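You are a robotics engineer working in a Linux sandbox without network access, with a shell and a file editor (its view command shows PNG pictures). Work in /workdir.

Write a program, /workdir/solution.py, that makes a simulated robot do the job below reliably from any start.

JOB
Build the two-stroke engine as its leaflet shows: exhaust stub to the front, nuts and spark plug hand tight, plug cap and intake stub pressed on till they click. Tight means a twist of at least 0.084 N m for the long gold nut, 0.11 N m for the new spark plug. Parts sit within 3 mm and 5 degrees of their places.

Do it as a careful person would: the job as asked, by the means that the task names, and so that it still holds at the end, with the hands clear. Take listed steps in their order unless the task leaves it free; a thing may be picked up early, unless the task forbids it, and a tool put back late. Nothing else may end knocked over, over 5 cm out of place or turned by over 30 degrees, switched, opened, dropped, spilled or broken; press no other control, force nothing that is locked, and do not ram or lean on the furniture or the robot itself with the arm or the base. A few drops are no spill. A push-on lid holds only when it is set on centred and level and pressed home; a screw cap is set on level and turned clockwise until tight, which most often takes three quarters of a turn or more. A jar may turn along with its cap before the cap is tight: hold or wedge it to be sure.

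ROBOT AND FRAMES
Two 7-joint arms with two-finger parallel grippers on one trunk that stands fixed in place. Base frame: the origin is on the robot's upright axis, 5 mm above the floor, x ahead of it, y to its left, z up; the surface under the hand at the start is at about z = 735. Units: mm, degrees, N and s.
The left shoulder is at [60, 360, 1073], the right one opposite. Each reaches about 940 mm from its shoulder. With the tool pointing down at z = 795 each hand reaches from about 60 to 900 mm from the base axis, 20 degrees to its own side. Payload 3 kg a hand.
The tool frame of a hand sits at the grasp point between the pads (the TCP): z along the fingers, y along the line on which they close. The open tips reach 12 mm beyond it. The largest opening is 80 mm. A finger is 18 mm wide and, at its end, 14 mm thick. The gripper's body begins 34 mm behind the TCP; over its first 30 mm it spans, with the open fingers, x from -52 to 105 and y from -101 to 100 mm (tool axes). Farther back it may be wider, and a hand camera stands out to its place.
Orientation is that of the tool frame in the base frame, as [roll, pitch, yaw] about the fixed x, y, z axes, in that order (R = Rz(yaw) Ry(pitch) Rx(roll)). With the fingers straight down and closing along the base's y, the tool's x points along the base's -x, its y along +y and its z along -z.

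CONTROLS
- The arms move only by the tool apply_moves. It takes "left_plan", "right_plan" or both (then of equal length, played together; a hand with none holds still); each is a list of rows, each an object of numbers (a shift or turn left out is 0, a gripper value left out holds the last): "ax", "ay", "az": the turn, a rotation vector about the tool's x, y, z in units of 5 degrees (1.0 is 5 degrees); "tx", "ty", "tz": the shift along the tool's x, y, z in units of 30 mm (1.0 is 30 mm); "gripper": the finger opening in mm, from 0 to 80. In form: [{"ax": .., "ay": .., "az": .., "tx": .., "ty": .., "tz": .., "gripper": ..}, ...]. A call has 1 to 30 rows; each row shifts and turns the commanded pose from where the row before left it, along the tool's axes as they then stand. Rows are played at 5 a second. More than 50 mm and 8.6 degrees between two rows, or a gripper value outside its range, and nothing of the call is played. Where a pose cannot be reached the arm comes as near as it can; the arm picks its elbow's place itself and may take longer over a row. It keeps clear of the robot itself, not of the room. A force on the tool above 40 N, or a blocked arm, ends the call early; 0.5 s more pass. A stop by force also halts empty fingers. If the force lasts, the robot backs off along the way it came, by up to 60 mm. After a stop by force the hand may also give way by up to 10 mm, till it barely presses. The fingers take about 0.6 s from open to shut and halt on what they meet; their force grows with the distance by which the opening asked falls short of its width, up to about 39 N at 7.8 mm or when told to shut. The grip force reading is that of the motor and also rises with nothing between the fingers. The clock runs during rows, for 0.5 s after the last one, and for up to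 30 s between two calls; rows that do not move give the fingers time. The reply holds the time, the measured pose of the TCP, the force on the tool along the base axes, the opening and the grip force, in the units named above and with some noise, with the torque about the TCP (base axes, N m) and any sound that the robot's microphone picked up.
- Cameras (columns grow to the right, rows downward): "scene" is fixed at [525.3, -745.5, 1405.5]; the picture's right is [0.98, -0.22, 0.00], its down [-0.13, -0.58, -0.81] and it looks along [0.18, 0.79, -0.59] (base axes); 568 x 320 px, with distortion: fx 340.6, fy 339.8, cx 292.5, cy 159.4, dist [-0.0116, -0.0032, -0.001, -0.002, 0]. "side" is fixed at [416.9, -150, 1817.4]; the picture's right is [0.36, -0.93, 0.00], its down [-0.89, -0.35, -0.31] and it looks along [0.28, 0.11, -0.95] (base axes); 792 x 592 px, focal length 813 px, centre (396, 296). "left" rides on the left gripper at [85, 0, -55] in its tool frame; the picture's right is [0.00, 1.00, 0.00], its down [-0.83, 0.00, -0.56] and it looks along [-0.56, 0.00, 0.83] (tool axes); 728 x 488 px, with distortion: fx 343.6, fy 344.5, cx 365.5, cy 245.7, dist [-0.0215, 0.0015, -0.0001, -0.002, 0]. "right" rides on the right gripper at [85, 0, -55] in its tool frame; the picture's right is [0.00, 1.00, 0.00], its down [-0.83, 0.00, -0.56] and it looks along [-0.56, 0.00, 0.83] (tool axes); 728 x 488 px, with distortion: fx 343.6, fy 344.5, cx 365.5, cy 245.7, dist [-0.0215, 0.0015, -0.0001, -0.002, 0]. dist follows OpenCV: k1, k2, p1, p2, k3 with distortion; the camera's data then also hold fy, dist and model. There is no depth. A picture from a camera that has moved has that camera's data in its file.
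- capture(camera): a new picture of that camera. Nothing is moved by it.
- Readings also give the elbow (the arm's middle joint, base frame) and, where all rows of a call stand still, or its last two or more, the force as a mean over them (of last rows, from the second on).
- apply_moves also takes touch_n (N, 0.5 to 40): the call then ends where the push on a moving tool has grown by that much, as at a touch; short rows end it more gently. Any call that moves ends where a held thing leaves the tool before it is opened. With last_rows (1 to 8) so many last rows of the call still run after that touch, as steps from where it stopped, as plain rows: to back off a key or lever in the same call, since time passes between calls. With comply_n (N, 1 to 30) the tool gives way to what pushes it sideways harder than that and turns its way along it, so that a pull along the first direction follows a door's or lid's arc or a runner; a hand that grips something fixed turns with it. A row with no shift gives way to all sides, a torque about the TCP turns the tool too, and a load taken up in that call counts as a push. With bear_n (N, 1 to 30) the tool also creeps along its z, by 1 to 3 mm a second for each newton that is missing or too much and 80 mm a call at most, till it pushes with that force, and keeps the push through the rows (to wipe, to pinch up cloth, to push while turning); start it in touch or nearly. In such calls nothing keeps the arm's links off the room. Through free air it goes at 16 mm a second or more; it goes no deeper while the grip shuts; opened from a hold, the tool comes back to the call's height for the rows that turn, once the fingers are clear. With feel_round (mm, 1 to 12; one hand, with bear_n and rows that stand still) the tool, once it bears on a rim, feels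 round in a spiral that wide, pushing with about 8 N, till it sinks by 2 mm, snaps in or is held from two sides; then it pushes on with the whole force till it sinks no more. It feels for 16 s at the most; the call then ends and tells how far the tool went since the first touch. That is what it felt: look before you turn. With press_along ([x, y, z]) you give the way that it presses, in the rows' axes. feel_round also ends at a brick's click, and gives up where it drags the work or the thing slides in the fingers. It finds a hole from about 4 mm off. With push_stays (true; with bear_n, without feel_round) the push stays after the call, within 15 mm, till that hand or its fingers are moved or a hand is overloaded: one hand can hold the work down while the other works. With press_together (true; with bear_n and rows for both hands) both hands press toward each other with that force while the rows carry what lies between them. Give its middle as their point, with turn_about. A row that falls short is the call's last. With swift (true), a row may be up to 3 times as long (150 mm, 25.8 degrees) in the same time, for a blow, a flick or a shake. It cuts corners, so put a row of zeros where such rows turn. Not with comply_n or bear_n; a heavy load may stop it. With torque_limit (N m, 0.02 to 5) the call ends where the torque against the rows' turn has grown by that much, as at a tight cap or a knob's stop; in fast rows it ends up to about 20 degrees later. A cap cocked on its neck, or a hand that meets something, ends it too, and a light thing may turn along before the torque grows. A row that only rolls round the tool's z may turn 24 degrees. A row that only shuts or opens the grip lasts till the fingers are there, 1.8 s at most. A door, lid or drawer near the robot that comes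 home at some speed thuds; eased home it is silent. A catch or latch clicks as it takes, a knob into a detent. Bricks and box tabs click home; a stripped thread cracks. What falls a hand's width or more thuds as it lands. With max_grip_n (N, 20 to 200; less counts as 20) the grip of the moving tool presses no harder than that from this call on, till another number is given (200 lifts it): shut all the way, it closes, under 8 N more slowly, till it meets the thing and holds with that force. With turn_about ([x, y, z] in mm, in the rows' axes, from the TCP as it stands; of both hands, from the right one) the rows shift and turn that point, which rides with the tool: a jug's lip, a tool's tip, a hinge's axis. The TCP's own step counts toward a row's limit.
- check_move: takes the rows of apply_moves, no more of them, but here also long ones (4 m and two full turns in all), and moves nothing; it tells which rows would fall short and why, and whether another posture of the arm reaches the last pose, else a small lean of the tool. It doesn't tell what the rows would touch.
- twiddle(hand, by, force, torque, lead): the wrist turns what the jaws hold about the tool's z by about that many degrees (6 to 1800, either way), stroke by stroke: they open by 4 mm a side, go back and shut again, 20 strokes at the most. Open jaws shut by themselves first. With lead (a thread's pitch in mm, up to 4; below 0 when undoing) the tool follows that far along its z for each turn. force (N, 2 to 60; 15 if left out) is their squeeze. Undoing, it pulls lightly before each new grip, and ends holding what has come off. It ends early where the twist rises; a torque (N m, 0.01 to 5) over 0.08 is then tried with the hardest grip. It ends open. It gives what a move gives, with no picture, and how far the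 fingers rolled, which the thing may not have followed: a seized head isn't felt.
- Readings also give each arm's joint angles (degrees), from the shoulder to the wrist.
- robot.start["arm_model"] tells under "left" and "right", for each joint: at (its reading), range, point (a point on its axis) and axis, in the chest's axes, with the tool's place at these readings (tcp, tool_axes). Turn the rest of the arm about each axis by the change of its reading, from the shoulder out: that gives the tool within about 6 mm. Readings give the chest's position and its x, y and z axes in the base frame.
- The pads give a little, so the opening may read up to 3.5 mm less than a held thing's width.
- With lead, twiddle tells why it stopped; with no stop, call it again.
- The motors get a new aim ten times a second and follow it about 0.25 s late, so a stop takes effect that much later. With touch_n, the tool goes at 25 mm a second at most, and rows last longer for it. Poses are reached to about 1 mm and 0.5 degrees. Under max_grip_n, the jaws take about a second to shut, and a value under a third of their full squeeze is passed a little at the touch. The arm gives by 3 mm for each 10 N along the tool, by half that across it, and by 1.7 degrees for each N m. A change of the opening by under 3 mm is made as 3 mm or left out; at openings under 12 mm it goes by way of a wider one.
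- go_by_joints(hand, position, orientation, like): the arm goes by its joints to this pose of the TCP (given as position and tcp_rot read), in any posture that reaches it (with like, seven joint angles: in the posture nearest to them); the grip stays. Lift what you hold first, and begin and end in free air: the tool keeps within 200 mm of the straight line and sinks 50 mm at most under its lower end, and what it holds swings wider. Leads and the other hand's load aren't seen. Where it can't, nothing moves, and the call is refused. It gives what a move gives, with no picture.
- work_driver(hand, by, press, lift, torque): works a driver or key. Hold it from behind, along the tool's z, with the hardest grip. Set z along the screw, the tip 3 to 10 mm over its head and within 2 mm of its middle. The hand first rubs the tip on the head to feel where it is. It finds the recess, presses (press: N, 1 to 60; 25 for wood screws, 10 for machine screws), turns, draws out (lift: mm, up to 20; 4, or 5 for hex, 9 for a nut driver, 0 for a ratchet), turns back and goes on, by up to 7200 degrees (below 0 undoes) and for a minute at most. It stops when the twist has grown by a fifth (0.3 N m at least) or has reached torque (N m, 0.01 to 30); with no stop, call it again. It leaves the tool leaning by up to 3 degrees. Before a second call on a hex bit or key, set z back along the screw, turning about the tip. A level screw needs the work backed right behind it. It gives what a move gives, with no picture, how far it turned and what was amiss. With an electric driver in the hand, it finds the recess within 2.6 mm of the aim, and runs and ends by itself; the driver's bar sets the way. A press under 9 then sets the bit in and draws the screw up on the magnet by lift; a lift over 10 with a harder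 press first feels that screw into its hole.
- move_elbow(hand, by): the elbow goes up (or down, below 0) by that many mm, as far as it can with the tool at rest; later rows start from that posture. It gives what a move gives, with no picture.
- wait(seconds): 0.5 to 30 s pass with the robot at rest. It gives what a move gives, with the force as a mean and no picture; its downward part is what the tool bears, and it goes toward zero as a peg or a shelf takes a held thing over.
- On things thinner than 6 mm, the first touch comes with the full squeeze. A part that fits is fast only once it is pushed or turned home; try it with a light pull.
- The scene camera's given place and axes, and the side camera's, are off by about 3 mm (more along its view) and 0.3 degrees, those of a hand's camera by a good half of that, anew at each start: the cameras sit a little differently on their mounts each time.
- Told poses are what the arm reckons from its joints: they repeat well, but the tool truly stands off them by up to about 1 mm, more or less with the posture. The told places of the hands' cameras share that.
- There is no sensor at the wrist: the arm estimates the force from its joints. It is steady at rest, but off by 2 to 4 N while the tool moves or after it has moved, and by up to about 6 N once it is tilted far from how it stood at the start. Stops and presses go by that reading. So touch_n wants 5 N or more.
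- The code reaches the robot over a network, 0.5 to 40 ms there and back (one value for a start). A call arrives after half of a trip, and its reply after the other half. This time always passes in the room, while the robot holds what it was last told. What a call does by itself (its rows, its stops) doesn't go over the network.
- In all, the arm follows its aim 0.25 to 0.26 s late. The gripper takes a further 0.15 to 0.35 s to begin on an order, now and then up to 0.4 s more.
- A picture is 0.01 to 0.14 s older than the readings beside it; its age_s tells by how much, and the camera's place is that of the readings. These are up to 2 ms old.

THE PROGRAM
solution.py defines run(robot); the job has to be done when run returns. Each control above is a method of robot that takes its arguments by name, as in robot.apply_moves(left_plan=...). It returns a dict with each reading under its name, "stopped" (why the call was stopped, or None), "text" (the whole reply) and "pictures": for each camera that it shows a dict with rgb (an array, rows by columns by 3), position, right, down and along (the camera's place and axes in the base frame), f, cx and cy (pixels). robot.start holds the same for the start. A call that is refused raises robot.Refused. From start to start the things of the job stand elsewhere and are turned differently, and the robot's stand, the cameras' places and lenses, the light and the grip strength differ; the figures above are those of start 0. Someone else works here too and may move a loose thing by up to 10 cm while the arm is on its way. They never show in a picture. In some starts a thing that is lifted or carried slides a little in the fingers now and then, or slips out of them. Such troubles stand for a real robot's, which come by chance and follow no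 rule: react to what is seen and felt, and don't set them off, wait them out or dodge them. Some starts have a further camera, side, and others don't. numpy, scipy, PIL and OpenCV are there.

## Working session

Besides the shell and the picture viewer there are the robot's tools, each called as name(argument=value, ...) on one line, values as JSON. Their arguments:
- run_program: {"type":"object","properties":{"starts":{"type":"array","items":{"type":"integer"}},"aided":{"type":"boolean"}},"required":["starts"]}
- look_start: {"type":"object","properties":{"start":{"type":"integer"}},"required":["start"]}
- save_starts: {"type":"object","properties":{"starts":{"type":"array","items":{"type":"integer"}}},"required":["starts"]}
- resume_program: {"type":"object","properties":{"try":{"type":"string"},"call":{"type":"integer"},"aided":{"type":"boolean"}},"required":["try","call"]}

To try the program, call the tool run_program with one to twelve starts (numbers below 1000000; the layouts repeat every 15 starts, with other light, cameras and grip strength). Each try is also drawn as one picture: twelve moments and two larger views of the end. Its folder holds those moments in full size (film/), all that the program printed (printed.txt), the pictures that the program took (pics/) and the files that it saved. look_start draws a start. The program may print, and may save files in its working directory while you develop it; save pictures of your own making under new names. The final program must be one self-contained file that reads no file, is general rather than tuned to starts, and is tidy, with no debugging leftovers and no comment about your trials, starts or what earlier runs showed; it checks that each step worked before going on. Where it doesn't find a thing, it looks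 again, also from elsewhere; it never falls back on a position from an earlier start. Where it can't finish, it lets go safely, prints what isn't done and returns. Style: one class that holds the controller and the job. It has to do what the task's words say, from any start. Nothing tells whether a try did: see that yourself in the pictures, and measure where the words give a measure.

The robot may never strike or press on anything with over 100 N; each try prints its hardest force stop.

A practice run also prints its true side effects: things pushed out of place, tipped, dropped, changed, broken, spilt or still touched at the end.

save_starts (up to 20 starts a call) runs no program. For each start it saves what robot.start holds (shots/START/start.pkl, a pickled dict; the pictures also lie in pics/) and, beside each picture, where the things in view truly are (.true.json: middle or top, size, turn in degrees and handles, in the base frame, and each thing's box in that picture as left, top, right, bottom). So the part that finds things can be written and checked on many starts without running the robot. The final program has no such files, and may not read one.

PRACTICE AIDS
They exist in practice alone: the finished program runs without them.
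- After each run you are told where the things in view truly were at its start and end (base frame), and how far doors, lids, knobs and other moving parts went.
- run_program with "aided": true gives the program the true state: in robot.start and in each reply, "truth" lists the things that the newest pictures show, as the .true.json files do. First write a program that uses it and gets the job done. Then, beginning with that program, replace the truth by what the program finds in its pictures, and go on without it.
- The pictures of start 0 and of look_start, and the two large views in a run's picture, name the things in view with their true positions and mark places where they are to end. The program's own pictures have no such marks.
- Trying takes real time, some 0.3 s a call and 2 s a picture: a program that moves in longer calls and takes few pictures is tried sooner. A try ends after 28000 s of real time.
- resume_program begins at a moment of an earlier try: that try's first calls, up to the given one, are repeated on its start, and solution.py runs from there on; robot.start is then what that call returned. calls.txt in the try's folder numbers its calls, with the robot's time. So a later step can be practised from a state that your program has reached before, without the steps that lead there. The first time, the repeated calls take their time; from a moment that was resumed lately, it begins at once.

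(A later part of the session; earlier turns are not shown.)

```bash
cd /workdir && cat src/30_vision.py src/40_kinds.py
```

```text
# ------------------------------------------------------------------ vision


def make_view(picture, mount):
    """A picture with its camera. The told place is corrected by the camera's mount and by the arm's own error."""
    told = np.eye(4)
    u, _, vt = np.linalg.svd(np.array([picture["right"], picture["down"], picture["along"]], float).T)
    told[:3, :3], told[:3, 3] = u @ vt, picture["position"]
    rgb = np.asarray(picture["rgb"], np.uint8)
    return Record(rgb=rgb, smooth=cv2.GaussianBlur(rgb.astype(np.float32), (0, 0), 0.6), told=told, mount=mount,
                  sway=guess(None, np.eye(4), [0.35, 0.35, 0.35, 0.04, 0.04, 0.04]),
                  focal=np.array([picture["f"], picture.get("fy", picture["f"])], float),
                  centre=np.array([picture["cx"], picture["cy"]], float) - 0.5,
                  dist=np.array(picture.get("dist", np.zeros(5)), float), blockers=[])


def camera_of(view):
    return view.told @ view.mount.frame @ view.sway.frame


def to_pixels(view, seen):
    """Pixels of points that are given in the camera's frame."""
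    depth = np.maximum(seen[..., 2], 1.0)
    x, y = np.clip(seen[..., 0] / depth, -1.8, 1.8), np.clip(seen[..., 1] / depth, -1.8, 1.8)
    k1, k2, p1, p2, k3 = view.dist
    r2 = x * x + y * y
    radial = 1 + r2 * (k1 + r2 * (k2 + r2 * k3))
    bent = np.stack([x * radial + 2 * p1 * x * y + p2 * (r2 + 2 * x * x),
                     y * radial + p1 * (r2 + 2 * y * y) + 2 * p2 * x * y], -1)
    return bent * view.focal + view.centre


def project(view, points):
    return to_pixels(view, carry(inverse(camera_of(view)), points))


def in_picture(view, pixels, border=3):
    rows, columns = view.rgb.shape[:2]
    return ((pixels > border) & (pixels < np.array([columns, rows]) - 1 - border)).all(-1)


def sample(image, pixels):
    pixels = pixels.astype(np.float32)
    return cv2.remap(image, pixels[..., 0], pixels[..., 1], cv2.INTER_LINEAR, borderMode=cv2.BORDER_REPLICATE)


def blocked(view, points, but=()):
    """Which points lie behind the fingers or behind a thing that stood there when the picture was taken."""
    hidden = np.zeros(len(points), bool)
    eye = camera_of(view)[:3, 3]
    rays = unit(points - eye)
    for name, model, frame in view.blockers:
        if name in but:
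            continue
        towards = carry(frame, model.middle) - eye
        near = towards @ towards - (rays @ towards) ** 2 < (model.radius + 1) ** 2
        if near.any():
            back = inverse(frame)
            hidden[near] |= hidden_by(model.solids, carry(back, points[near]), carry(back, eye),
                                      0.6 if name == "fingers" else -0.4)
    return hidden


def frame_in(view, thing):
    """Where a thing was in the room for a view; a held thing's frame is kept relative to the tool."""
    return view.tool @ thing.frame if thing.held else thing.frame


def visible_edges(view, thing):
    """The thing's edge points that show in a view, with their pixels and the picture's edge normals."""
    frame = frame_in(view, thing)
    to_camera = inverse(camera_of(view)) @ frame
    eye = inverse(to_camera)[:3, 3]
    points, tangents = edges_from(thing.model, eye)
    pixels = to_pixels(view, carry(to_camera, points))
    keep = in_picture(view, pixels) & (np.abs((unit(points - eye) * tangents).sum(1)) < 0.97)
    keep[keep] = ~hidden_by(thing.model.solids, points[keep], eye)
    keep[keep] = ~blocked(view, carry(frame, points[keep]), but=thing.names)
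    points, pixels = points[keep], pixels[keep]
    along = unit(to_pixels(view, carry(to_camera, points + 0.05 * tangents[keep])) - pixels)
    return points, pixels, np.c_[-along[:, 1], along[:, 0]]


def find_edges(view, thing, reach):
    """For each visible edge point, the three strongest picture edges within reach pixels across it."""
    points, pixels, normals = visible_edges(view, thing)
    if len(points) < 6:
        return None
    steps = np.arange(-reach - 1.5, reach + 1.6, 0.5)
    across = pixels[:, None] + steps[:, None] * normals[:, None]
    along = np.c_[normals[:, 1], -normals[:, 0]][:, None]
    lanes = np.sqrt([sample(view.smooth, across + k * along) + 30 for k in (-1.0, 0.0, 1.0)])
    slope = 24 * np.sqrt(((lanes[:, :, 2:] - lanes[:, :, :-2]).mean(0) ** 2).mean(2))
    askew = 12 * np.sqrt(((lanes[2] - lanes[0]) ** 2).mean(2))[:, 2:-2]
    before, middle, after = slope[:, :-2], slope[:, 1:-1], slope[:, 2:]
    peaks = np.where((middle > before) & (middle >= after) & (middle > np.maximum(EDGE_FLOOR, 1.7 * askew)), middle, 0)
    peaks[peaks < 0.35 * maximum_filter1d(peaks, 11, axis=1)] = 0
    exact = steps[2:-2] + 0.25 * (after - before) / np.maximum(2 * middle - before - after, 1e-6)
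    best = np.argsort(-peaks, 1)[:, :3]
    strength = np.take_along_axis(peaks, best, 1)
    offsets = np.where(strength > 0, np.take_along_axis(exact, best, 1), 1e3)
    return Record(view=view, thing=thing, points=points, pixels=pixels, normals=normals,
                  offsets=offsets, trust=strength / (strength + 2 * EDGE_FLOOR))


def edge_terms(match, scale):
    """Misses in pixels, their weights, and their derivatives by the thing's pose and by the camera's mount."""
    to_camera = inverse(camera_of(match.view)) @ frame_in(match.view, match.thing)
    seen = carry(to_camera, match.points)
    moved = ((to_pixels(match.view, seen) - match.pixels) * match.normals).sum(1)
    misses = match.offsets - moved[:, None]
    weights = match.trust / (1 + (misses / scale) ** 2) ** 2
    rows, choice = np.arange(len(seen)), weights.argmax(1)
    pull = match.normals * match.view.focal / seen[:, 2:]
    pull = np.c_[pull, -(pull * seen[:, :2]).sum(1) / seen[:, 2]]
    local = pull @ to_camera[:3, :3]
    return (misses[rows, choice], weights[rows, choice],
            np.c_[local, np.radians(np.cross(match.points, local))],
            -np.c_[pull, np.radians(np.cross(seen, pull))])


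def fit(things, views, reaches=(6, 3, 2), mounts=()):
    """Slide the things (and the given camera mounts) till their edges lie on the pictures' edges.

    Each is drawn toward its `expected` frame within its `slack` (mm and degrees, along its `axes`).
    Sets each thing's `score`: the share of its visible edges that was found.
    """
    unknowns = list(things) + list(mounts)
    column = {id(item): 6 * i for i, item in enumerate(unknowns)}
    matches = []
    for reach in reaches:
        matches = [m for view in views for thing in things if (m := find_edges(view, thing, reach))]
        for scale in np.geomspace(reach * 0.8, max(0.8, reach * 0.3), 5):
            normal, right = np.zeros((6 * len(unknowns),) * 2), np.zeros(6 * len(unknowns))
            for match in matches:
                misses, weights, by_thing, by_mount = edge_terms(match, scale)
                slots = column[id(match.thing)] + np.arange(6)
                for mount in (match.view.mount, match.view.sway):
                    if id(mount) in column:
                        slots = np.r_[slots, column[id(mount)] + np.arange(6)]
                        by_thing = np.c_[by_thing, by_mount]
                weighted = by_thing.T * weights / PIXEL_NOISE ** 2
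                normal[np.ix_(slots, slots)] += weighted @ by_thing
                right[slots] += weighted @ misses
            for item in unknowns:
                slots = column[id(item)] + np.arange(6)
                off = inverse(item.axes) @ inverse(item.expected) @ item.frame @ item.axes
                turn, lever = item.axes[:3, :3].T, np.cross(item.axes[:3, 3], np.eye(3))
                change = np.block([[turn, turn @ lever], [0 * turn, turn]]) / item.slack[:, None]
                normal[np.ix_(slots, slots)] += change.T @ change
                right[slots] -= change.T @ (np.r_[off[:3, 3], rotvec(off)] / item.slack)
            steps = np.linalg.solve(normal, right).reshape(-1, 6)
            for item, step in zip(unknowns, steps):
                item.frame = item.frame @ twist(step[:3], step[3:])
    for thing in things:
        found = [np.clip(2 - np.abs(edge_terms(m, 0.8)[0]) / 0.8, 0, 1) for m in matches if m.thing is thing]
        thing.seen = sum(map(len, found))
        thing.score = np.concatenate(found).mean() if found else 0.0


def colour_of(view, thing, radius):
    """The colour of a ring's upper face, or None if that is hidden."""
    rim = outline(hole(AXIS, radius, 0), radius / 6)[0]
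    points = carry(thing.frame, np.c_[rim, np.full(len(rim), thing.model.parts[0].high)])
    points = points[in_picture(view, project(view, points)) & ~blocked(view, points, thing.names)]
    return np.median(sample(view.smooth, project(view, points)[None])[0], 0) if len(points) > 5 else None


def alike(colour, other):
    """Whether two colours may be those of one thing in different light."""
    if colour is None or other is None:
        return other is None
    ratios = np.log((colour + 12) / (other + 12))
    return np.ptp(ratios) < 0.45 and -1.2 < ratios.mean() < 0.75


def guess(model, frame, slack, names=(), held=False, axes=None):
    """A thing, or a camera mount, that is thought to be at a frame, give or take the slack."""
    return Record(model=model, frame=frame, expected=frame, slack=np.array(slack, float), names=names, held=held,
                  axes=np.eye(4) if axes is None else axes, score=0.0, seen=0)


def resting(model, frame, slack, names=()):
    """A guess whose slack runs along the room's axes, about the thing's middle."""
    return guess(model, frame, slack, names, axes=inverse(frame) @ twist(carry(frame, model.middle)))


def best_views(views, thing, count):
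    """The views that show a thing from nearest by and most from above."""
    middle, ranked = carry(thing.frame, thing.model.middle), []
    for view in views:
        ray = view.told[:3, 3] - middle
        before = middle + unit(ray) * (thing.model.radius + 3)
        if in_picture(view, project(view, middle), 12) and not blocked(view, before[None], thing.names)[0]:
            ranked.append((norm(ray) / (0.5 + unit(ray)[2]), view))
    return [view for _, view in sorted(ranked, key=lambda entry: entry[0])[:count]]


def edge_field(views, grid, height):
    """The views' edges on a level grid, as mean vectors of their doubled direction."""
    total, count = np.zeros(grid.shape, np.float32), np.full(grid.shape[:2] + (1,), 0.5, np.float32)
    rough = np.dstack([cv2.resize(grid, None, fx=0.125, fy=0.125), np.full(np.array(grid.shape[:2]) // 8, height)])
    for view in views:
        pixels = project(view, rough)
        shown = in_picture(view, pixels) & (unit(view.told[:3, 3] - rough)[..., 2] > 0.45)
        shown[shown] = ~blocked(view, rough[shown])
        if not shown.any():
            continue
        pixels = cv2.resize(pixels.astype(np.float32), None, fx=8, fy=8)
        shown = cv2.resize(shown.astype(np.float32), None, fx=8, fy=8)[..., None]
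        flat = cv2.GaussianBlur(np.sqrt(sample(view.rgb, pixels) + np.float32(30)), (0, 0), 0.7)
        gx, gy = cv2.Scharr(flat, -1, 1, 0, scale=0.43), cv2.Scharr(flat, -1, 0, 1, scale=0.43)
        xx, yy, xy = (cv2.transform(product, np.ones((1, 3))) for product in (gx * gx, gy * gy, gx * gy))
        floor = 2 * EDGE_FLOOR ** 2 + 0.3 * cv2.blur(xx + yy, (5, 5))
        total += np.dstack([xx - yy, 2 * xy]) * (shown / (xx + yy + floor)[..., None])
        count += shown
    return total / count


def sightings(model, frames, views, centre, half, cell, most):
    """The likeliest poses of a shape within half mm of a centre: one of the frames, shifted level."""
    xs, ys = (middle + cell * np.arange(-8 * int(reach / cell / 8 + 2), 8 * int(reach / cell / 8 + 2))
              for middle, reach in zip(centre, np.add(half, model.radius)))
    grid = np.dstack(np.meshgrid(xs, ys))
    fields, size = {}, int((model.radius + norm(model.middle)) / cell) + 2
    best, which = np.zeros(grid.shape[:2], np.float32), np.zeros(grid.shape[:2], int)
    for index, frame in enumerate(frames):
        eye = carry(inverse(frame), frame[:3, 3] + 3000 * UP)
        points, tangents = edges_from(model, eye)
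        tangents = tangents @ frame[:3, :3].T
        keep = (np.abs(tangents[:, 2]) < 0.8) & ~hidden_by(model.solids, points, eye)
        levels = np.round(carry(frame, points)[:, 2] / 3)
        keep &= (levels[:, None] == levels[keep]).mean(1) > 0.07
        points, levels, (tx, ty) = carry(frame, points[keep]), levels[keep], unit(tangents[keep, :2]).T
        facing = (ty - 1j * tx) ** 2
        lengthwise = (facing * facing.sum().conjugate()).real > 0
        cells, scores = np.round(points[:, 1::-1] / cell).astype(int) + size, []
        for group in (lengthwise == value for value in np.unique(lengthwise)):
            scores.append(np.zeros(grid.shape[:2], np.float32))
            for level in np.unique(levels[group]):
                if level not in fields:
                    fields[level] = cv2.split(edge_field(views, grid, points[levels == level, 2].mean()))
                chosen = group & (levels == level)
                for field, weights in zip(fields[level], (facing.real, facing.imag)):
                    kernel = np.zeros((2 * size + 1,) * 2, np.float32)
                    np.add.at(kernel, tuple(cells[chosen].T), weights[chosen] / group.sum())
                    scores[-1] += cv2.filter2D(field, -1, kernel, borderType=cv2.BORDER_CONSTANT)
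        score = np.sqrt(np.maximum(scores[0], 0) * np.maximum(scores[-1], 0))
        which[score > best] = index
        best = np.maximum(best, score)
    peaks = (best == cv2.dilate(best, np.ones((7, 7)))) & (best > 0.1) & (np.abs(grid - centre) <= half).all(2)
    order = np.argsort(-best[peaks])[:most]
    return [(score, shifted(frames[index], (*place, 0)))
            for score, index, place in zip(best[peaks][order], which[peaks][order], grid[peaks][order])]


# ------------------------------------------------------------------- steps

ROUND = 15              # the step in which the turns of a round part are tried
LEANS = (0, 12, -12, 24, -24, 35, -35, 45, -45, 54, -54, 70, -70, 90, -90, 112, -112, 135, -135, 158, -158, 180)


def grip_at(width, zone, spot, opening, play=0.0, pitch=0.0, roll=0.0, offset=(0.0, 0.0, 0.0)):
    """A way to hold a part that is so wide along a zone of points: tool poses in the part's frame.

    The pads take it at a spot, leaning by a pitch about their closing line; the spot could as well be turned by up to
    play degrees. A hand that is rolled or off centre as it closes (taking) pushes a light part into line (frame).
    """
    lean = twist(turn=(0, pitch, 0)) @ twist((-offset[0], 0, -PAD - offset[2]))
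    return Record(width=width, zone=zone, spot=spot, opening=opening, play=play, frame=spot @ DOWN @ lean,
                  taking=spot @ DOWN @ twist(turn=(roll, 0, 0)) @ lean @ pose(y=-offset[1]),
                  cost=(min(abs(pitch), 54) / 18) ** 2 + (roll / 7) ** 2)


def grips(width, zone, height, spots=((0, 0, 0),), pitches=LEANS, rolls=(0,), spare=12.0, play=90.0):
    """The usual grips at a height and at spots (x, y, yaw), where a part is so wide between the heights of a zone."""
    return [grip_at(width, np.linspace((x, y, zone[0]), (x, y, zone[1]), 21), pose(x, y, height, yaw), width + spare,
                    play, pitch, roll) for pitch in pitches for roll in rolls for x, y, yaw in spots]


def end_grips(length, radius):
    """Grips of a lying part by its two ends."""
    zone = np.linspace((-radius, 0, length / 2), (radius, 0, length / 2), 21)
    spot = pose(0, 0, length / 2, 90) @ twist(turn=(90, 0, 0))
    return [grip_at(length, zone, spot, length + 10, 4.0, pitch) for pitch in (0, 20, -20)]


def bite_of(zone):
    """How well the pads cover a grip's zone that is given in the tool's frame; 1 is ample."""
    length = norm(zone[..., -1, :] - zone[..., 0, :], axis=-1).max()
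    inside = np.minimum(PAD_HALF - np.abs(zone[..., 0]), np.minimum(TIP - zone[..., 2], zone[..., 2] + 5))
    return (inside > min(1.5, length / 5)).mean(-1) * length / min(length, 10)


def kind(label, model, holds, period, base, seat, mouth, drop, tumbles=(), two_ended=False, squeeze=200,
         lead=None, thread=0.0, pressed=False, face=None):
    """A kind of part. It looks the same every period degrees, and if two-ended also upside down.

    Its foot belongs at the height seat on its base, and meets its guide at the height mouth. It may be let go
    up to drop mm above the seat, and screws on from there by thread mm. tumbles are the turns in which it can lie
    when it has fallen over. A flat ring shows its colour at the radius face.
    """
    likes = turns(period)
    if two_ended:
        flip = twist(model.middle) @ twist(turn=(180, 0, 0)) @ pose(yaw=90 * (period == 180)) @ twist(-model.middle)
        likes = np.concatenate([likes, flip @ likes])
    rests = []
    for fallen in (twist(turn=turn) for turn in [(0, 0, 0), *tumbles]):
        yaws = turns(6)[:1 if period == ROUND else period // 6] if abs(fallen[2, 2]) > 0.9 else turns(12)
        rests.append(yaws[:15 if two_ended and period < 180 else None]
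                     @ raised(fallen, -carry(fallen, model.skin)[:, 2].min() * (fallen[2, 2] < 1)))
    return Record(label=label, model=model, grips=holds, period=period, likes=likes, base=base, seat=seat, mouth=mouth,
                  drop=drop, rests=rests, squeeze=squeeze, lead=lead, thread=thread, pressed=pressed, face=face,
                  slides_down=two_ended and not lead, seat_turns=turns(ROUND if lead else period),
                  half_turns=likes[np.abs(likes[:, 0, 0]) > 0.99])


UPSIDE_DOWN = (180, 0, 0)
GASKET_GRIPS = grips(64, (0, 2), 4.5, [(0, 0, 0), (0, 0, 90)], LEANS[:7], play=4)
DOWEL_GRIPS = grips(10.5, (0, 15), 11, pitches=LEANS[:15], rolls=(0, 12, -12), spare=10) + end_grips(15, 5.3)
NUT_GRIPS = (grips(13, (0, 18), 12, [(0, 0, 30)], LEANS[:11]) + grips(14.5, (0, 18), 12, pitches=LEANS[7:15])
             + end_grips(18, 6.5))
PLUG_GRIPS = grips(11.2, (28, 55), 42, [(0, 0, 0), (0, 0, 30)], LEANS[:17], spare=16) + end_grips(65, 3)
REED_GRIPS = (grips(36, (24.7, 33), 31, play=4) + grips(42, (24.7, 33), 31, [(0, 0, 90)], play=4)
              + grips(50, (24.7, 33), 31, [(0, 0, 51.4), (0, 0, -51.4)], LEANS[:7], play=17))
BARREL_SPOTS = [(32.7 * x, 32.7 * y, 90 * x * x + flip)
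                for flip in (0, 180) for x, y in ((1, 0), (-1, 0), (0, 1), (0, -1))]
KINDS = {
    "dowel": kind("dowel", DOWEL, DOWEL_GRIPS, ROUND,
                  "crankcase", DECK - 4.5, STUD_TOP, 95, [(0, 90, 0)], two_ended=True),
    "green": kind("green base gasket", BASE_GASKET, GASKET_GRIPS, 180,
                  "crankcase", DECK - 0.8, STUD_TOP, 95, two_ended=True, squeeze=20, face=26.5),
    "barrel": kind("cylinder barrel", BARREL, grips(26.5, (45, 61), 57, BARREL_SPOTS, LEANS[:5], play=1), 360,
                   "crankcase", DECK + 2, STUD_TOP, 14),
    "copper": kind("copper head gasket", HEAD_GASKET, GASKET_GRIPS, 180,
                   "crankcase", DECK + 63.3, STUD_TOP, 32, two_ended=True, squeeze=20, face=26.5),
    "head": kind("head", HEAD, grips(34, (10, 25.5), 20, [(0, 0, 90)], LEANS[:7], spare=10, play=1), 180,
                 "crankcase", DECK + 64.5, STUD_TOP, 8),
    "washer": kind("washer", WASHER, grips(16.5, (0.5, 2.5), 5, pitches=LEANS[:11]), ROUND,
                   "crankcase", DECK + 91.1, STUD_TOP, 8, two_ended=True, face=6.4),
    "nut": kind("long gold nut", NUT, NUT_GRIPS, 60,
                "crankcase", DECK + 100.3, STUD_TOP, 0, [(0, 90, 0)], two_ended=True, lead=1.0, thread=6.2),
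    "plug": kind("spark plug", PLUG, PLUG_GRIPS, 60,
                 "head", 19, 25.7, 0, [(0, 97, 0)], lead=1.25, thread=5.1),
    "cap": kind("plug cap", CAP, grips(20.6, (8, 42), 30) + end_grips(45.5, 8), ROUND,
                "plug", 37, 66, 0, [(0, 90, 0), UPSIDE_DOWN], pressed=True),
    "reed": kind("reed valve", REED, REED_GRIPS, 180,
                 "crankcase", INTAKE - 24.7, INTAKE, 8, [(56, 0, 0), (0, 72, 0), UPSIDE_DOWN]),
    "stub": kind("intake stub", STUB, grips(26.2, (11, 37), 27) + end_grips(37, 8), ROUND,
                 "reed", 27, 33, 0, [(0, 97, 0), UPSIDE_DOWN], pressed=True),
}

# The parts in the leaflet's order, each with its place on its base.
SEATS = {**{f"dowel {i + 1}": stud for i, stud in enumerate(DOWEL_STUDS)},
         "green": AXIS, "barrel": AXIS, "copper": AXIS, "head": AXIS,
         **{f"{name} {i + 1}": stud for name in ("washer", "nut") for i, stud in enumerate(STUDS)},
         "plug": AXIS, "cap": AXIS, "reed": POCKET, "stub": AXIS}

# The pegs, holes and rails that the kit's holders have for the parts.
HOLDERS = {"green": ("rack", (0, -55, 15.6)), "copper": ("rack", (0, 55, 15.6)),
           **{f"washer {i + 1}": ("board", (x, -40, 23)) for i, x in enumerate(PEGS)},
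           **{f"nut {i + 1}": ("board", (x, -92, 14)) for i, x in enumerate(PEGS)},
           "plug": ("board", (25, 20, 6.5)), "cap": ("board", (72, 75, 14)),
           "stub": ("board", (0, 85, 8.7)), "reed": ("board", (-68, 85.2, 5))}

# How each fixture leans, on which side of the crankcase it is sought, and how far its edges are followed.
FIXTURES = {"leaflet": (LEAFLET, twist((0, 0, 5.5), (60, 0, 0)), (0, 210, 0), (24, 12, 6, 3)),
            "board": (BOARD, np.eye(4), (280, 30, 0), (6, 3, 2)),
            "rack": (RACK, np.eye(4), (-330, 0, 0), (6, 3, 2))}


def kind_of(name):
    return KINDS[name.split()[0]]
```

```bash
cd /workdir && cat src/50_arms.py src/55_survey.py
```

```text
# -------------------------------------------------------------- controller

# How far a wrist is sent from its shoulder, its last joint from mid range, and the tool from pointing down.
USUAL, UTMOST = Record(reach=714, turn=150, tilt=63), Record(reach=717, turn=158, tilt=70)
DETOUR = 7              # the cost of setting a part down on the way, against those of awkward poses


def arm_at(model, joints):
    """At joint angles: the tool's frame, two points on the forearm's axis, and how they all move for each degree."""
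    frame, points, axes = np.eye(4), [], []
    for point, axis, angle in zip(np.array(model["point"]), np.array(model["axis"]), joints - model["at"]):
        points.append(carry(frame, point))
        axes.append(frame[:3, :3] @ axis)
        frame = frame @ twist(point, axis * angle) @ twist(-point)
    frame = frame @ twist(model["tcp"], rotvec(np.transpose(model["tool_axes"])))
    forearm = np.array([points[5], points[5] + 100 * axes[4] * np.sign(axes[4] @ (points[3] - points[5]))])
    tip, wrist, back = (np.radians(np.cross(axes, place - points)).T for place in (frame[:3, 3], *forearm))
    return frame, forearm, np.vstack([tip, np.transpose(axes), np.vstack([wrist, back]) * (np.arange(7) < 5)])


def joints_for(model, joints, target, forearm=None):
    """The joint angles that an arm comes to as its tool goes to a target, and if given its forearm near to a place."""
    weights = np.repeat([1.0, 0.0 if forearm is None else 0.03], 6)
    for _ in range(70):
        frame, now, rates = arm_at(model, joints)
        miss = np.r_[target[:3, 3] - frame[:3, 3], rotvec(target @ inverse(frame)),
                     np.zeros(6) if forearm is None else np.ravel(forearm - now)]
        step = np.linalg.pinv(rates * weights[:, None]) @ (miss * weights)
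        joints = joints + step / max(1.0, np.abs(step).max() / 3)
    return joints


def easy(way):
    return way and way.cost - DETOUR * way.detour < 15


class Setback(Exception):
    """A step went wrong and may be tried again."""


class EngineBuilder:
    """Finds the kit, and fits its parts one by one in the leaflet's order."""

    def __init__(self, robot):
        self.robot = robot
        self.reading = robot.start
        self.aim = {hand: self.tool(hand) for hand in HANDS}
        self.things = {}
        self.fitted, self.missing, self.colours = [], {}, {}
        self.shunned, self.sounds = [], set()
        self.hand, self.held, self.width = "right", None, 0.0
        self.bench = 740.0
        self.mounts, self.camera_in_tool, self.models, self.shoulder = {}, {}, {}, {}

    # ---- arms

    def call(self, control, **arguments):
        reply = getattr(self.robot, control)(**arguments)
        if "left_position" in reply:
            self.reading = reply
        for heard in re.findall(r"heard: (.*)", reply["text"]):
            self.sounds.update(re.findall(r"[a-z]+", heard))
        return reply

    def tool(self, hand):
        frame = twist(self.reading[hand + "_position"])
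        frame[:3, :3] = Rotation.from_euler("xyz", self.reading[hand + "_tcp_rot"], degrees=True).as_matrix()
        return frame

    def gap(self, hand):
        return self.reading[hand + "_finger_gap"]

    def force(self, hand):
        return np.array(self.reading[hand + "_force"])

    def move(self, hand, *targets, speed=235.0, gap=None, rest=0, **options):
        """Take the tool through the targets at a speed in mm/s. Tells whether it ran to the end."""
        rows, here = [], self.aim[hand]
        for target in targets:
            way, start = inverse(here) @ target, here
            count = int(np.ceil(max(norm(way[:3, 3]) * 5 / speed, norm(rotvec(way)) / 8.3, 1e-6)))
            for i in range(1, count + 1):
                there = between(start, target, i / count)
                step, here = inverse(here) @ there, there
                rows.append(dict(zip(("tx", "ty", "tz", "ax", "ay", "az"),
                                     map(float, np.r_[step[:3, 3] / 30, rotvec(step) / 5]))))
        rows += [{} for _ in range(rest)]
        if gap is not None:
            rows[0]["gripper"] = float(gap)
        self.aim[hand] = here
        for first in range(0, len(rows), 30):
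            reply = self.call("apply_moves", **{hand + "_plan": rows[first:first + 30]}, **options)
            if reply["stopped"] or "out of reach" in reply["text"] or "bear_n" in options:
                self.aim[hand] = self.tool(hand)
                return False
        return True

    def settle(self, hand, target, **options):
        """Move to a target in free air, and make up for a drift of the commanded pose."""
        for _ in range(3):
            if not self.move(hand, target, rest=1, **options):
                return False
            miss = inverse(target) @ self.tool(hand)
            if norm(miss[:3, 3]) < 1.0 and norm(rotvec(miss)) < 0.4:
                break
            self.aim[hand] = self.tool(hand)
        return True

    def set_gap(self, hand, gap, **options):
        self.move(hand, rest=1, gap=gap, **options)
        self.move(hand, rest=1)

    def posture(self, hand, frames, swivel=0.0):
        """The arm at tool poses, with its elbow up or swivelled aside by so many degrees."""
        axis, across, side = frames[..., :3, 2], frames[..., :3, 0], SIDE[hand]
        flange = frames[..., :3, 3] - 207 * axis - self.shoulder[hand]
        outward, angle = unit(flange * [1, 1, 0]), np.radians(swivel)[..., None]
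        for inertia in (0, 0.6, 0.6, 0.6):
            wrist = flange - 88 * outward
            span, line = np.maximum(norm(wrist, axis=-1, keepdims=True), 100.0), unit(wrist)
            corner = np.arccos(np.minimum(1.0, (span ** 2 + 392.8 ** 2 - 326.6 ** 2) / (785.6 * span))) + 0.212
            aside = unit(np.cross(UP, line))
            aside = aside * np.cos(angle) + np.cross(line, aside) * np.sin(angle)
            along = line * np.cos(corner) + np.cross(aside, line) * np.sin(corner)
            outward = unit(unit(np.cross(axis, np.cross(along, axis))) + inertia * outward)
        wrist, hinge = flange - 88 * outward, np.cross(outward, axis)

        def frame_of(*columns):
            frame = np.array(frames)
            frame[..., :3, :] = np.stack(columns, -1)
            return shifted(frame, self.shoulder[hand])

        turn = np.degrees(np.arctan2(dot(np.cross(outward, across), axis), -dot(outward, across)))
        return Record(wrist=frame_of(outward, -side * hinge, axis, flange),
                      forearm=frame_of(along, np.cross(along, hinge), -side * hinge, wrist),
                      span=norm(wrist, axis=-1), turn=wrap(turn + 45 * side), sideways=dot(axis, aside),
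                      bend=angle_between(along, axis), roll=angle_between(hinge, aside), tilt=angle_between(axis, -UP))

    def effort(self, hand, arm, limits):
        """How awkward postures are for an arm, and by how much they pass its limits."""
        cost = ((np.maximum(0.0, arm.span - 640) / 45) ** 2 + ((arm.turn - 35 * SIDE[hand]) / 110) ** 2
                + 2 * arm.sideways ** 2 + (np.maximum(0.0, 22 - arm.bend) / 7) ** 2)
        excess = (250 - arm.span, arm.span - limits.reach, np.abs(arm.turn) - limits.turn, arm.tilt - limits.tilt,
                  8 - arm.bend, arm.roll - 115)
        return cost, np.maximum(0.0, excess).sum(0)

    def strain(self, hand, frames):
        """How awkward tool poses are for an arm; infinite where they are out of its usual reach."""
        cost, excess = self.effort(hand, self.posture(hand, frames), USUAL)
        return np.where(excess > 0, np.inf, cost)

    def within_reach(self, hand, frames):
        """The poses, drawn toward the shoulder as far as the arm needs."""
        for _ in range(4):
            wrist = self.posture(hand, frames).forearm[..., :3, 3] - self.shoulder[hand]
            excess = np.maximum(0.0, norm(wrist, axis=-1, keepdims=True) - UTMOST.reach)
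            frames = shifted(frames, -unit(wrist * [1, 1, 0]) * excess)
        return frames

    def set_posture(self, hand, target, swivel, tolerance):
        """With the tool at rest, give the arm the posture from which its forearm comes to a target as planned."""
        model, reading = self.models[hand], self.reading
        joints = np.array(reading[hand + "_joint angles"], float)
        here = arm_at(model, joints)[0]
        to_model = here @ inverse(self.tool(hand))
        joints = joints_for(model, joints, to_model @ target)
        planned = carry(to_model @ self.posture(hand, target, swivel).forearm, [(0, 0, 0), (-100, 0, 0)])
        if norm(arm_at(model, joints)[1] - planned, axis=1).max() > tolerance:
            joints = joints_for(model, joints_for(model, joints, to_model @ target, planned), here)
            with suppress(self.robot.Refused):
                self.call("go_by_joints", hand=hand, position=reading[hand + "_position"],
                          orientation=reading[hand + "_tcp_rot"], like=joints.tolist())
            self.aim[hand] = self.tool(hand)

    def terrain(self, but=None, more=()):
        standing = [thing for name, thing in self.things.items() if name != but and not thing.held]
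        return terrain_of([*standing, *more], self.bench)

    def overlaps(self, terrain, hand, frames, gaps, margins, swivel=0.0):
        """How far tool poses have to rise till the fingers, the palm and the arm clear all things by their margins."""
        fingers, palm, arm = map(terrain, np.add(margins, (0, PALM_DEPTH, ARM_DEPTH)).tolist())
        posture = self.posture(hand, frames, swivel)
        links = (frames, FLANGES[hand]), (posture.wrist, WRIST), (posture.forearm, FOREARM)
        return np.array([np.max([depth_in(fingers, frames, fingers_at(round(gap)).skin) for gap in gaps], 0) + 0.7,
                         depth_in(palm, frames, PALM) + PALM_DEPTH + 2.5,
                         np.max([depth_in(arm, *link) for link in links], 0) + ARM_DEPTH + min(margins[2], NEAR)])

    def lift_needed(self, terrain, hand, frames, gaps, margins=LEAST, swivel=0.0):
        return self.overlaps(terrain, hand, frames, gaps, margins, swivel).max(0)

    def route(self, terrain, hand, start, target, gap, load):
        """Poses that lead up, over all things and down to a target, turning the way that the wrist allows."""
        headings = [np.degrees(np.arctan2(-end[0, 1], end[1, 1])) for end in (start, target)]
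        wanted = self.posture(hand, target).turn - self.posture(hand, start).turn
        turn = wanted + wrap(headings[1] - headings[0] - wanted)
        way, last = target[:3, 3] - start[:3, 3], pose(yaw=-turn) @ target
        legs = 1 + int(max(np.hypot(turn, norm(rotvec(inverse(start) @ last))) / 8, norm(way) / 42))
        shares = np.linspace(0, 1, 3 * legs + 1)
        frames = np.array([pose(yaw=turn * share) @ between(start, last, share) for share in shares])
        frames[:, :3, 3] = start[:3, 3] + np.outer(shares, way)
        frames = self.within_reach(hand, frames)
        lifts = self.lift_needed(terrain, hand, frames, (gap, gap / 3), AMPLE) + 14
        if load:
            lifts = np.maximum(lifts, depth_in(terrain(WIDE), frames @ load.frame, load.model.skin) + 12)
        heights = np.maximum(frames[:, 2, 3] + np.maximum(lifts, 0), self.bench + 95)
        heights = np.minimum(np.maximum.accumulate(heights), np.maximum.accumulate(heights[::-1])[::-1])
        lifts = maximum_filter1d(heights - frames[:, 2, 3], 7)[::3]
        return self.within_reach(hand, raised(frames[::3], lifts))

    def travel(self, hand, target, gap=None, load=None, descent=0.0, swivel=0.0):
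        """Go to a pose, keeping the arm and its load well clear, ready for a descent. Tells whether it got there."""
        start = self.aim[hand] = self.tool(hand)
        terrain, bottom = self.terrain(), raised(target, -descent)
        route = self.route(terrain, hand, start, target, max(gap or 0.0, self.gap(hand)), load)
        if route[0][2, 3] > start[2, 3] + 5 and not self.move(hand, route[0], speed=150):
            return False
        self.set_posture(hand, self.tool(hand), 0.0, 30)
        if not self.move(hand, *route, gap=gap):
            return False
        close = self.overlaps(terrain, hand, bottom, [0], AMPLE, swivel)[2] > -15
        self.set_posture(hand, bottom, swivel, 3 if close else 40)
        self.aim[hand] = self.tool(hand)
        return self.move(hand, route[-1], target, speed=100, rest=1)

    def park(self, hand):
        spot = pose(400, 520 * SIDE[hand], self.bench + 440, 15 * SIDE[hand]) @ DOWN
        if norm(self.tool(hand)[:3, 3] - spot[:3, 3]) > 30:
            self.travel(hand, spot)

    def make_way_for(self, hand):
        self.park("left" if hand == "right" else "right")

    # ---- cameras

    def read_start(self):
        start = self.robot.start
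        for hand in HANDS:
            self.mounts[hand] = guess(None, np.eye(4), [2, 2, 3, 0.25, 0.25, 0.25])
            told = make_view(start["pictures"][hand], self.mounts[hand]).told
            self.camera_in_tool[hand] = inverse(self.tool(hand)) @ told
            self.models[hand] = start["arm_model"][hand]
            self.shoulder[hand] = np.dot(self.models[hand]["point"][1], start["chest axes"]) + start["chest position"]

    def look(self, hand, picture=None):
        view = make_view(picture or self.call("capture", camera=hand)["pictures"][hand], self.mounts[hand])
        view.tool = view.told @ inverse(self.camera_in_tool[hand])
        view.blockers = [("fingers", fingers_at(round(self.gap(hand) * 2) / 2), view.tool)]
        view.blockers += [(name, thing.model, frame_in(view, thing)) for name, thing in self.things.items()]
        return view

    def sight(self, hand, point, heading, pitch, distance):
        """The tool pose that has a point in the middle of the hand's picture."""
        camera = self.camera_in_tool[hand]
        return pose(*point, heading) @ DOWN @ twist(turn=(0, pitch, 0)) @ twist(-carry(camera, UP * distance))

    def look_from(self, hand, frame):
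        frame = self.within_reach(hand, frame)
        lift = self.lift_needed(self.terrain(), hand, frame, [80], AMPLE) + 18
        self.make_way_for(hand)
        self.travel(hand, self.within_reach(hand, raised(frame, max(0.0, lift))), gap=80)
        return self.look(hand)

    def look_at(self, point, distance, count, but=None):
        """Pictures of a point from several sides, by the hand that gets them most easily."""
        terrain, choices = self.terrain(but), []
        for hand in HANDS:
            frames = np.array([self.sight(hand, point, heading, pitch, distance * farther) for farther in (1, 1.5)
                               for heading in range(0, 360, 20) for pitch in (20, 5, -10, -25)])
            frames = frames[np.isfinite(self.strain(hand, frames)) & (frames[:, 2, 3] > self.bench + 90)]
            rays = (frames @ self.camera_in_tool[hand])[:, :3, 3] - point
            lines = point + np.linspace(0.12, 1, 60)[:, None, None] * rays
            cost = (self.strain(hand, frames) / 2 + 4 * norm(rays, axis=1) / distance - 4 * unit(rays)[:, 2]
                    + norm(frames[:, :3, 0] - self.tool(hand)[:3, 0], axis=1) / 2
                    + 6 * (height_at(terrain(NEAR), lines) > lines[..., 2]).any(0)
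                    + np.clip(self.lift_needed(terrain, hand, frames, [80], AMPLE) + 18, 0, 60) / 6)
            total, chosen = norm(self.tool(hand)[:3, 3] - point) / 250, []
            for _ in range(count * (len(frames) > 0)):
                best = cost.argmin()
                total += cost[best]
                chosen.append(frames[best])
                cost = cost + 10 * np.maximum(0, 0.6 - norm(unit(rays) - unit(rays[best]), axis=1))
            choices += [(total, hand, chosen)] * bool(chosen)
        _, hand, chosen = min(choices, key=lambda choice: choice[0], default=(0, None, []))
        return [self.look_from(hand, frame) for frame in chosen]

    def tour(self, hand):
        """Pictures of one hand's half of the bench, and of the crankcase from several sides."""
        side, case = SIDE[hand], self.things["crankcase"].frame[:3, 3]
        stops = [((-130, 300 * side - 60, 0), 0, 18, 340), ((-130, 60 * side - 60, 0), 20, 18, 340),
                 ((0, 0, 110), -10, -20, 250), ((0, 0, 110), 85, -15, 250),
                 ((130, 80 * side - 60, 0), 130, 34, 380), ((130, 330 * side - 60, 0), 140, 34, 340),
                 ((0, 300 * side - 60, 0), 80, 10, 320)]
        return [self.look_from(hand, self.sight(hand, case + offset, -side * heading, pitch, distance))
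                for offset, heading, pitch, distance in stops]

    # ---- finding things

    def register(self, name, thing, views=()):
        thing.names, self.things[name] = (name,), thing
        self.missing.pop(name, None)
        for view in views:
            view.blockers = [entry for entry in view.blockers if entry[0] != name] + [(name, thing.model, thing.frame)]

    def find_crankcase(self, views):
        found, frames = [], [pose(0, 0, self.bench, yaw) for yaw in range(-135, -44, 3)]
        for view in views:
            for _, frame in sightings(CRANKCASE, frames, [view], (700, 0), (300, 550), 3.5, 3):
                found.append(guess(CRANKCASE, frame, [10, 10, 10, 0.003, 0.003, 5]))
                fit(found[-1:], [view], (8, 4, 2))
        return max((case for case in found if case.score > 0.68 and case.seen > 200),
                   key=lambda case: (case.score - 0.45) * case.seen, default=None)

    def find_fixture(self, model, lean, views, place, reaches):
        """The best fit of a board or the like near a place in the crankcase's frame, turned much like it."""
        case = self.things["crankcase"].frame
        frames = [pose(0, 0, self.bench, yaw_of(case) + yaw) @ lean for yaw in range(-39, 40, 3)]
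        found = [resting(model, frame, [20, 20, 1, 0.003, 0.003, 5])
                 for _, frame in sightings(model, frames, views, carry(case, place)[:2], (220, 220), 2.5, 5)]
        for thing in found:
            fit([thing], views, reaches)
        return max((thing for thing in found if thing.score > 0.5), key=lambda thing: thing.score, default=None)

    def match(self, name, frame, views, reaches=(5, 3, 2), sink=0.1):
        """The named part, fitted to the views from a frame on. A fallen part may also turn out to lean."""
        part, upright = kind_of(name), abs(frame[2, 2]) > 0.99
        spin = 0.01 if part.period == ROUND and upright else 4
        thing = resting(part.model, frame, [4, 4, sink if upright else 0.02, 0.02, 0.02, spin], (name,))
        views = best_views(views, thing, 4)
        fit([thing], views, reaches)
        if upright or not 0.25 < thing.score < 0.7:
            return thing
        leaning = resting(part.model, thing.frame, [4, 4, 2, 6, 6, 4], (name,))
        fit([leaning], views, reaches)
        return leaning if leaning.score > thing.score + 0.15 else thing

    def candidates(self, name, views, centre, half):
        """Fits of the named part where it may rest on the bench or on a known thing, the likelier ways first."""
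        part, heights = kind_of(name), self.terrain()(0)
        tops = self.terrain(but="leaflet")(0)[::5, ::5]
        known_edges = KDTree(np.vstack([carry(thing.frame, thing.model.points) for thing in self.things.values()]))
        cell = float(np.clip(part.model.radius / 18, 1.0, 2.5))

        def plausible(frame):
            nearby = shifted(frame, [(x, y, 0) for x in (-2, 2) for y in (-2, 2)])
            on_known_edges = np.mean(known_edges.query(carry(frame, part.model.points))[0] < 3)
            return np.abs(depth_in(heights, nearby, part.model.skin)).min() < 1.5 and on_known_edges < 0.6

        for rests, level in product(part.rests, np.unique(tops)):
            places = 5 * np.argwhere(tops == level) + MAP_CORNER
            places = places[(np.abs(places - centre) <= half).all(1)]
            if len(places) < 40:
                continue
            low, high = places.min(0), places.max(0)
            seen = sightings(part.model, raised(rests, level), views, (low + high) / 2, (high - low) / 2, cell, 40)
            for frame in [frame for score, frame in seen if score > 0.17 and plausible(frame)][:6]:
                thing = self.match(name, frame, views)
                if part.period >= 180 and thing.score > 0.45:
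                    thing = max((self.match(name, thing.frame @ turn, views) for turn in turns(90)),
                                key=lambda turned: turned.score)
                yield thing

    def spot(self, name, candidates, views=(), sure=0.7):
        """Accept the first sure fit of a part, or else take a closer look at the best. Tells whether it is found."""
        doubtful = []
        for thing in candidates:
            if thing.score > sure and thing.seen > len(thing.model.points):
                self.register(name, thing, views)
                return True
            doubtful += [thing] * int(thing.score > LIKELY)
        for thing in sorted(doubtful, key=lambda thing: -thing.score)[:4]:
            closer = self.look_at(carry(thing.frame, thing.model.middle), 190, 2)
            thing = self.match(name, thing.frame, closer, (8, 4, 2))
            if thing.score > FOUND:
                self.register(name, thing, views)
                return True
        return False

    def search(self, name):
        """Find a part that is not where it was: round that place first, then on the whole bench."""
        place, case = self.missing[name], self.things["crankcase"].frame[:2, 3]
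        if place is not None:
            views = self.look_at(np.append(place[:2], self.bench), 330, 3)
            if self.spot(name, self.candidates(name, views, place[:2], (170, 170))):
                return
        views = self.tour("left") + self.tour("right")
        if not self.spot(name, self.candidates(name, views, case - (0, 50), (380, 560))):
            raise Setback("it could not be found")

    def survey(self):
        """Find the crankcase, true up the hand cameras on it, and find all the rest round it."""
        views = [self.look(hand, self.robot.start["pictures"][hand]) for hand in HANDS]
        case = self.find_crankcase(views)
        for hand, out in product(HANDS, (150, 400)):
            high = pose(480, out * SIDE[hand], self.bench + 390) @ DOWN
            case = case or self.find_crankcase([self.look_from(hand, high)])
        if case is None:
            raise Setback("the crankcase could not be found")
        self.register("crankcase", case, views)
        self.bench = case.frame[2, 3]
        self.register("leaflet", guess(BEHIND_CRANKCASE, case.frame, np.ones(6)))
        views += self.tour("left") + self.tour("right")
        mounts = [self.mounts[hand] for hand in HANDS]
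        fit([case], views, (12, 7, 4), mounts)
        self.bench = case.frame[2, 3]
        for view in views:
            view.blockers = view.blockers[:1] + [("crankcase", CRANKCASE, case.frame)]
        for name, (model, lean, place, reaches) in FIXTURES.items():
            if fixture := self.find_fixture(model, lean, views, place, reaches):
                self.register(name, fixture, views)
        fit([self.things[name] for name in ("crankcase", "board", "rack") if name in self.things],
            views, (3, 2, 2), mounts + [view.sway for view in views])
        self.bench = case.frame[2, 3]
        self.missing = dict.fromkeys(SEATS)
        for name, (holder, place) in HOLDERS.items():
            if holder in self.things:
                self.spot(name, [self.match(name, self.things[holder].frame @ pose(*place), views)], views, FOUND)
        for name in sorted(self.missing, key=lambda name: -kind_of(name).model.radius):
            self.spot(name, self.candidates(name, views, case.frame[:2, 3] - (0, 50), (350, 520)), views)
```

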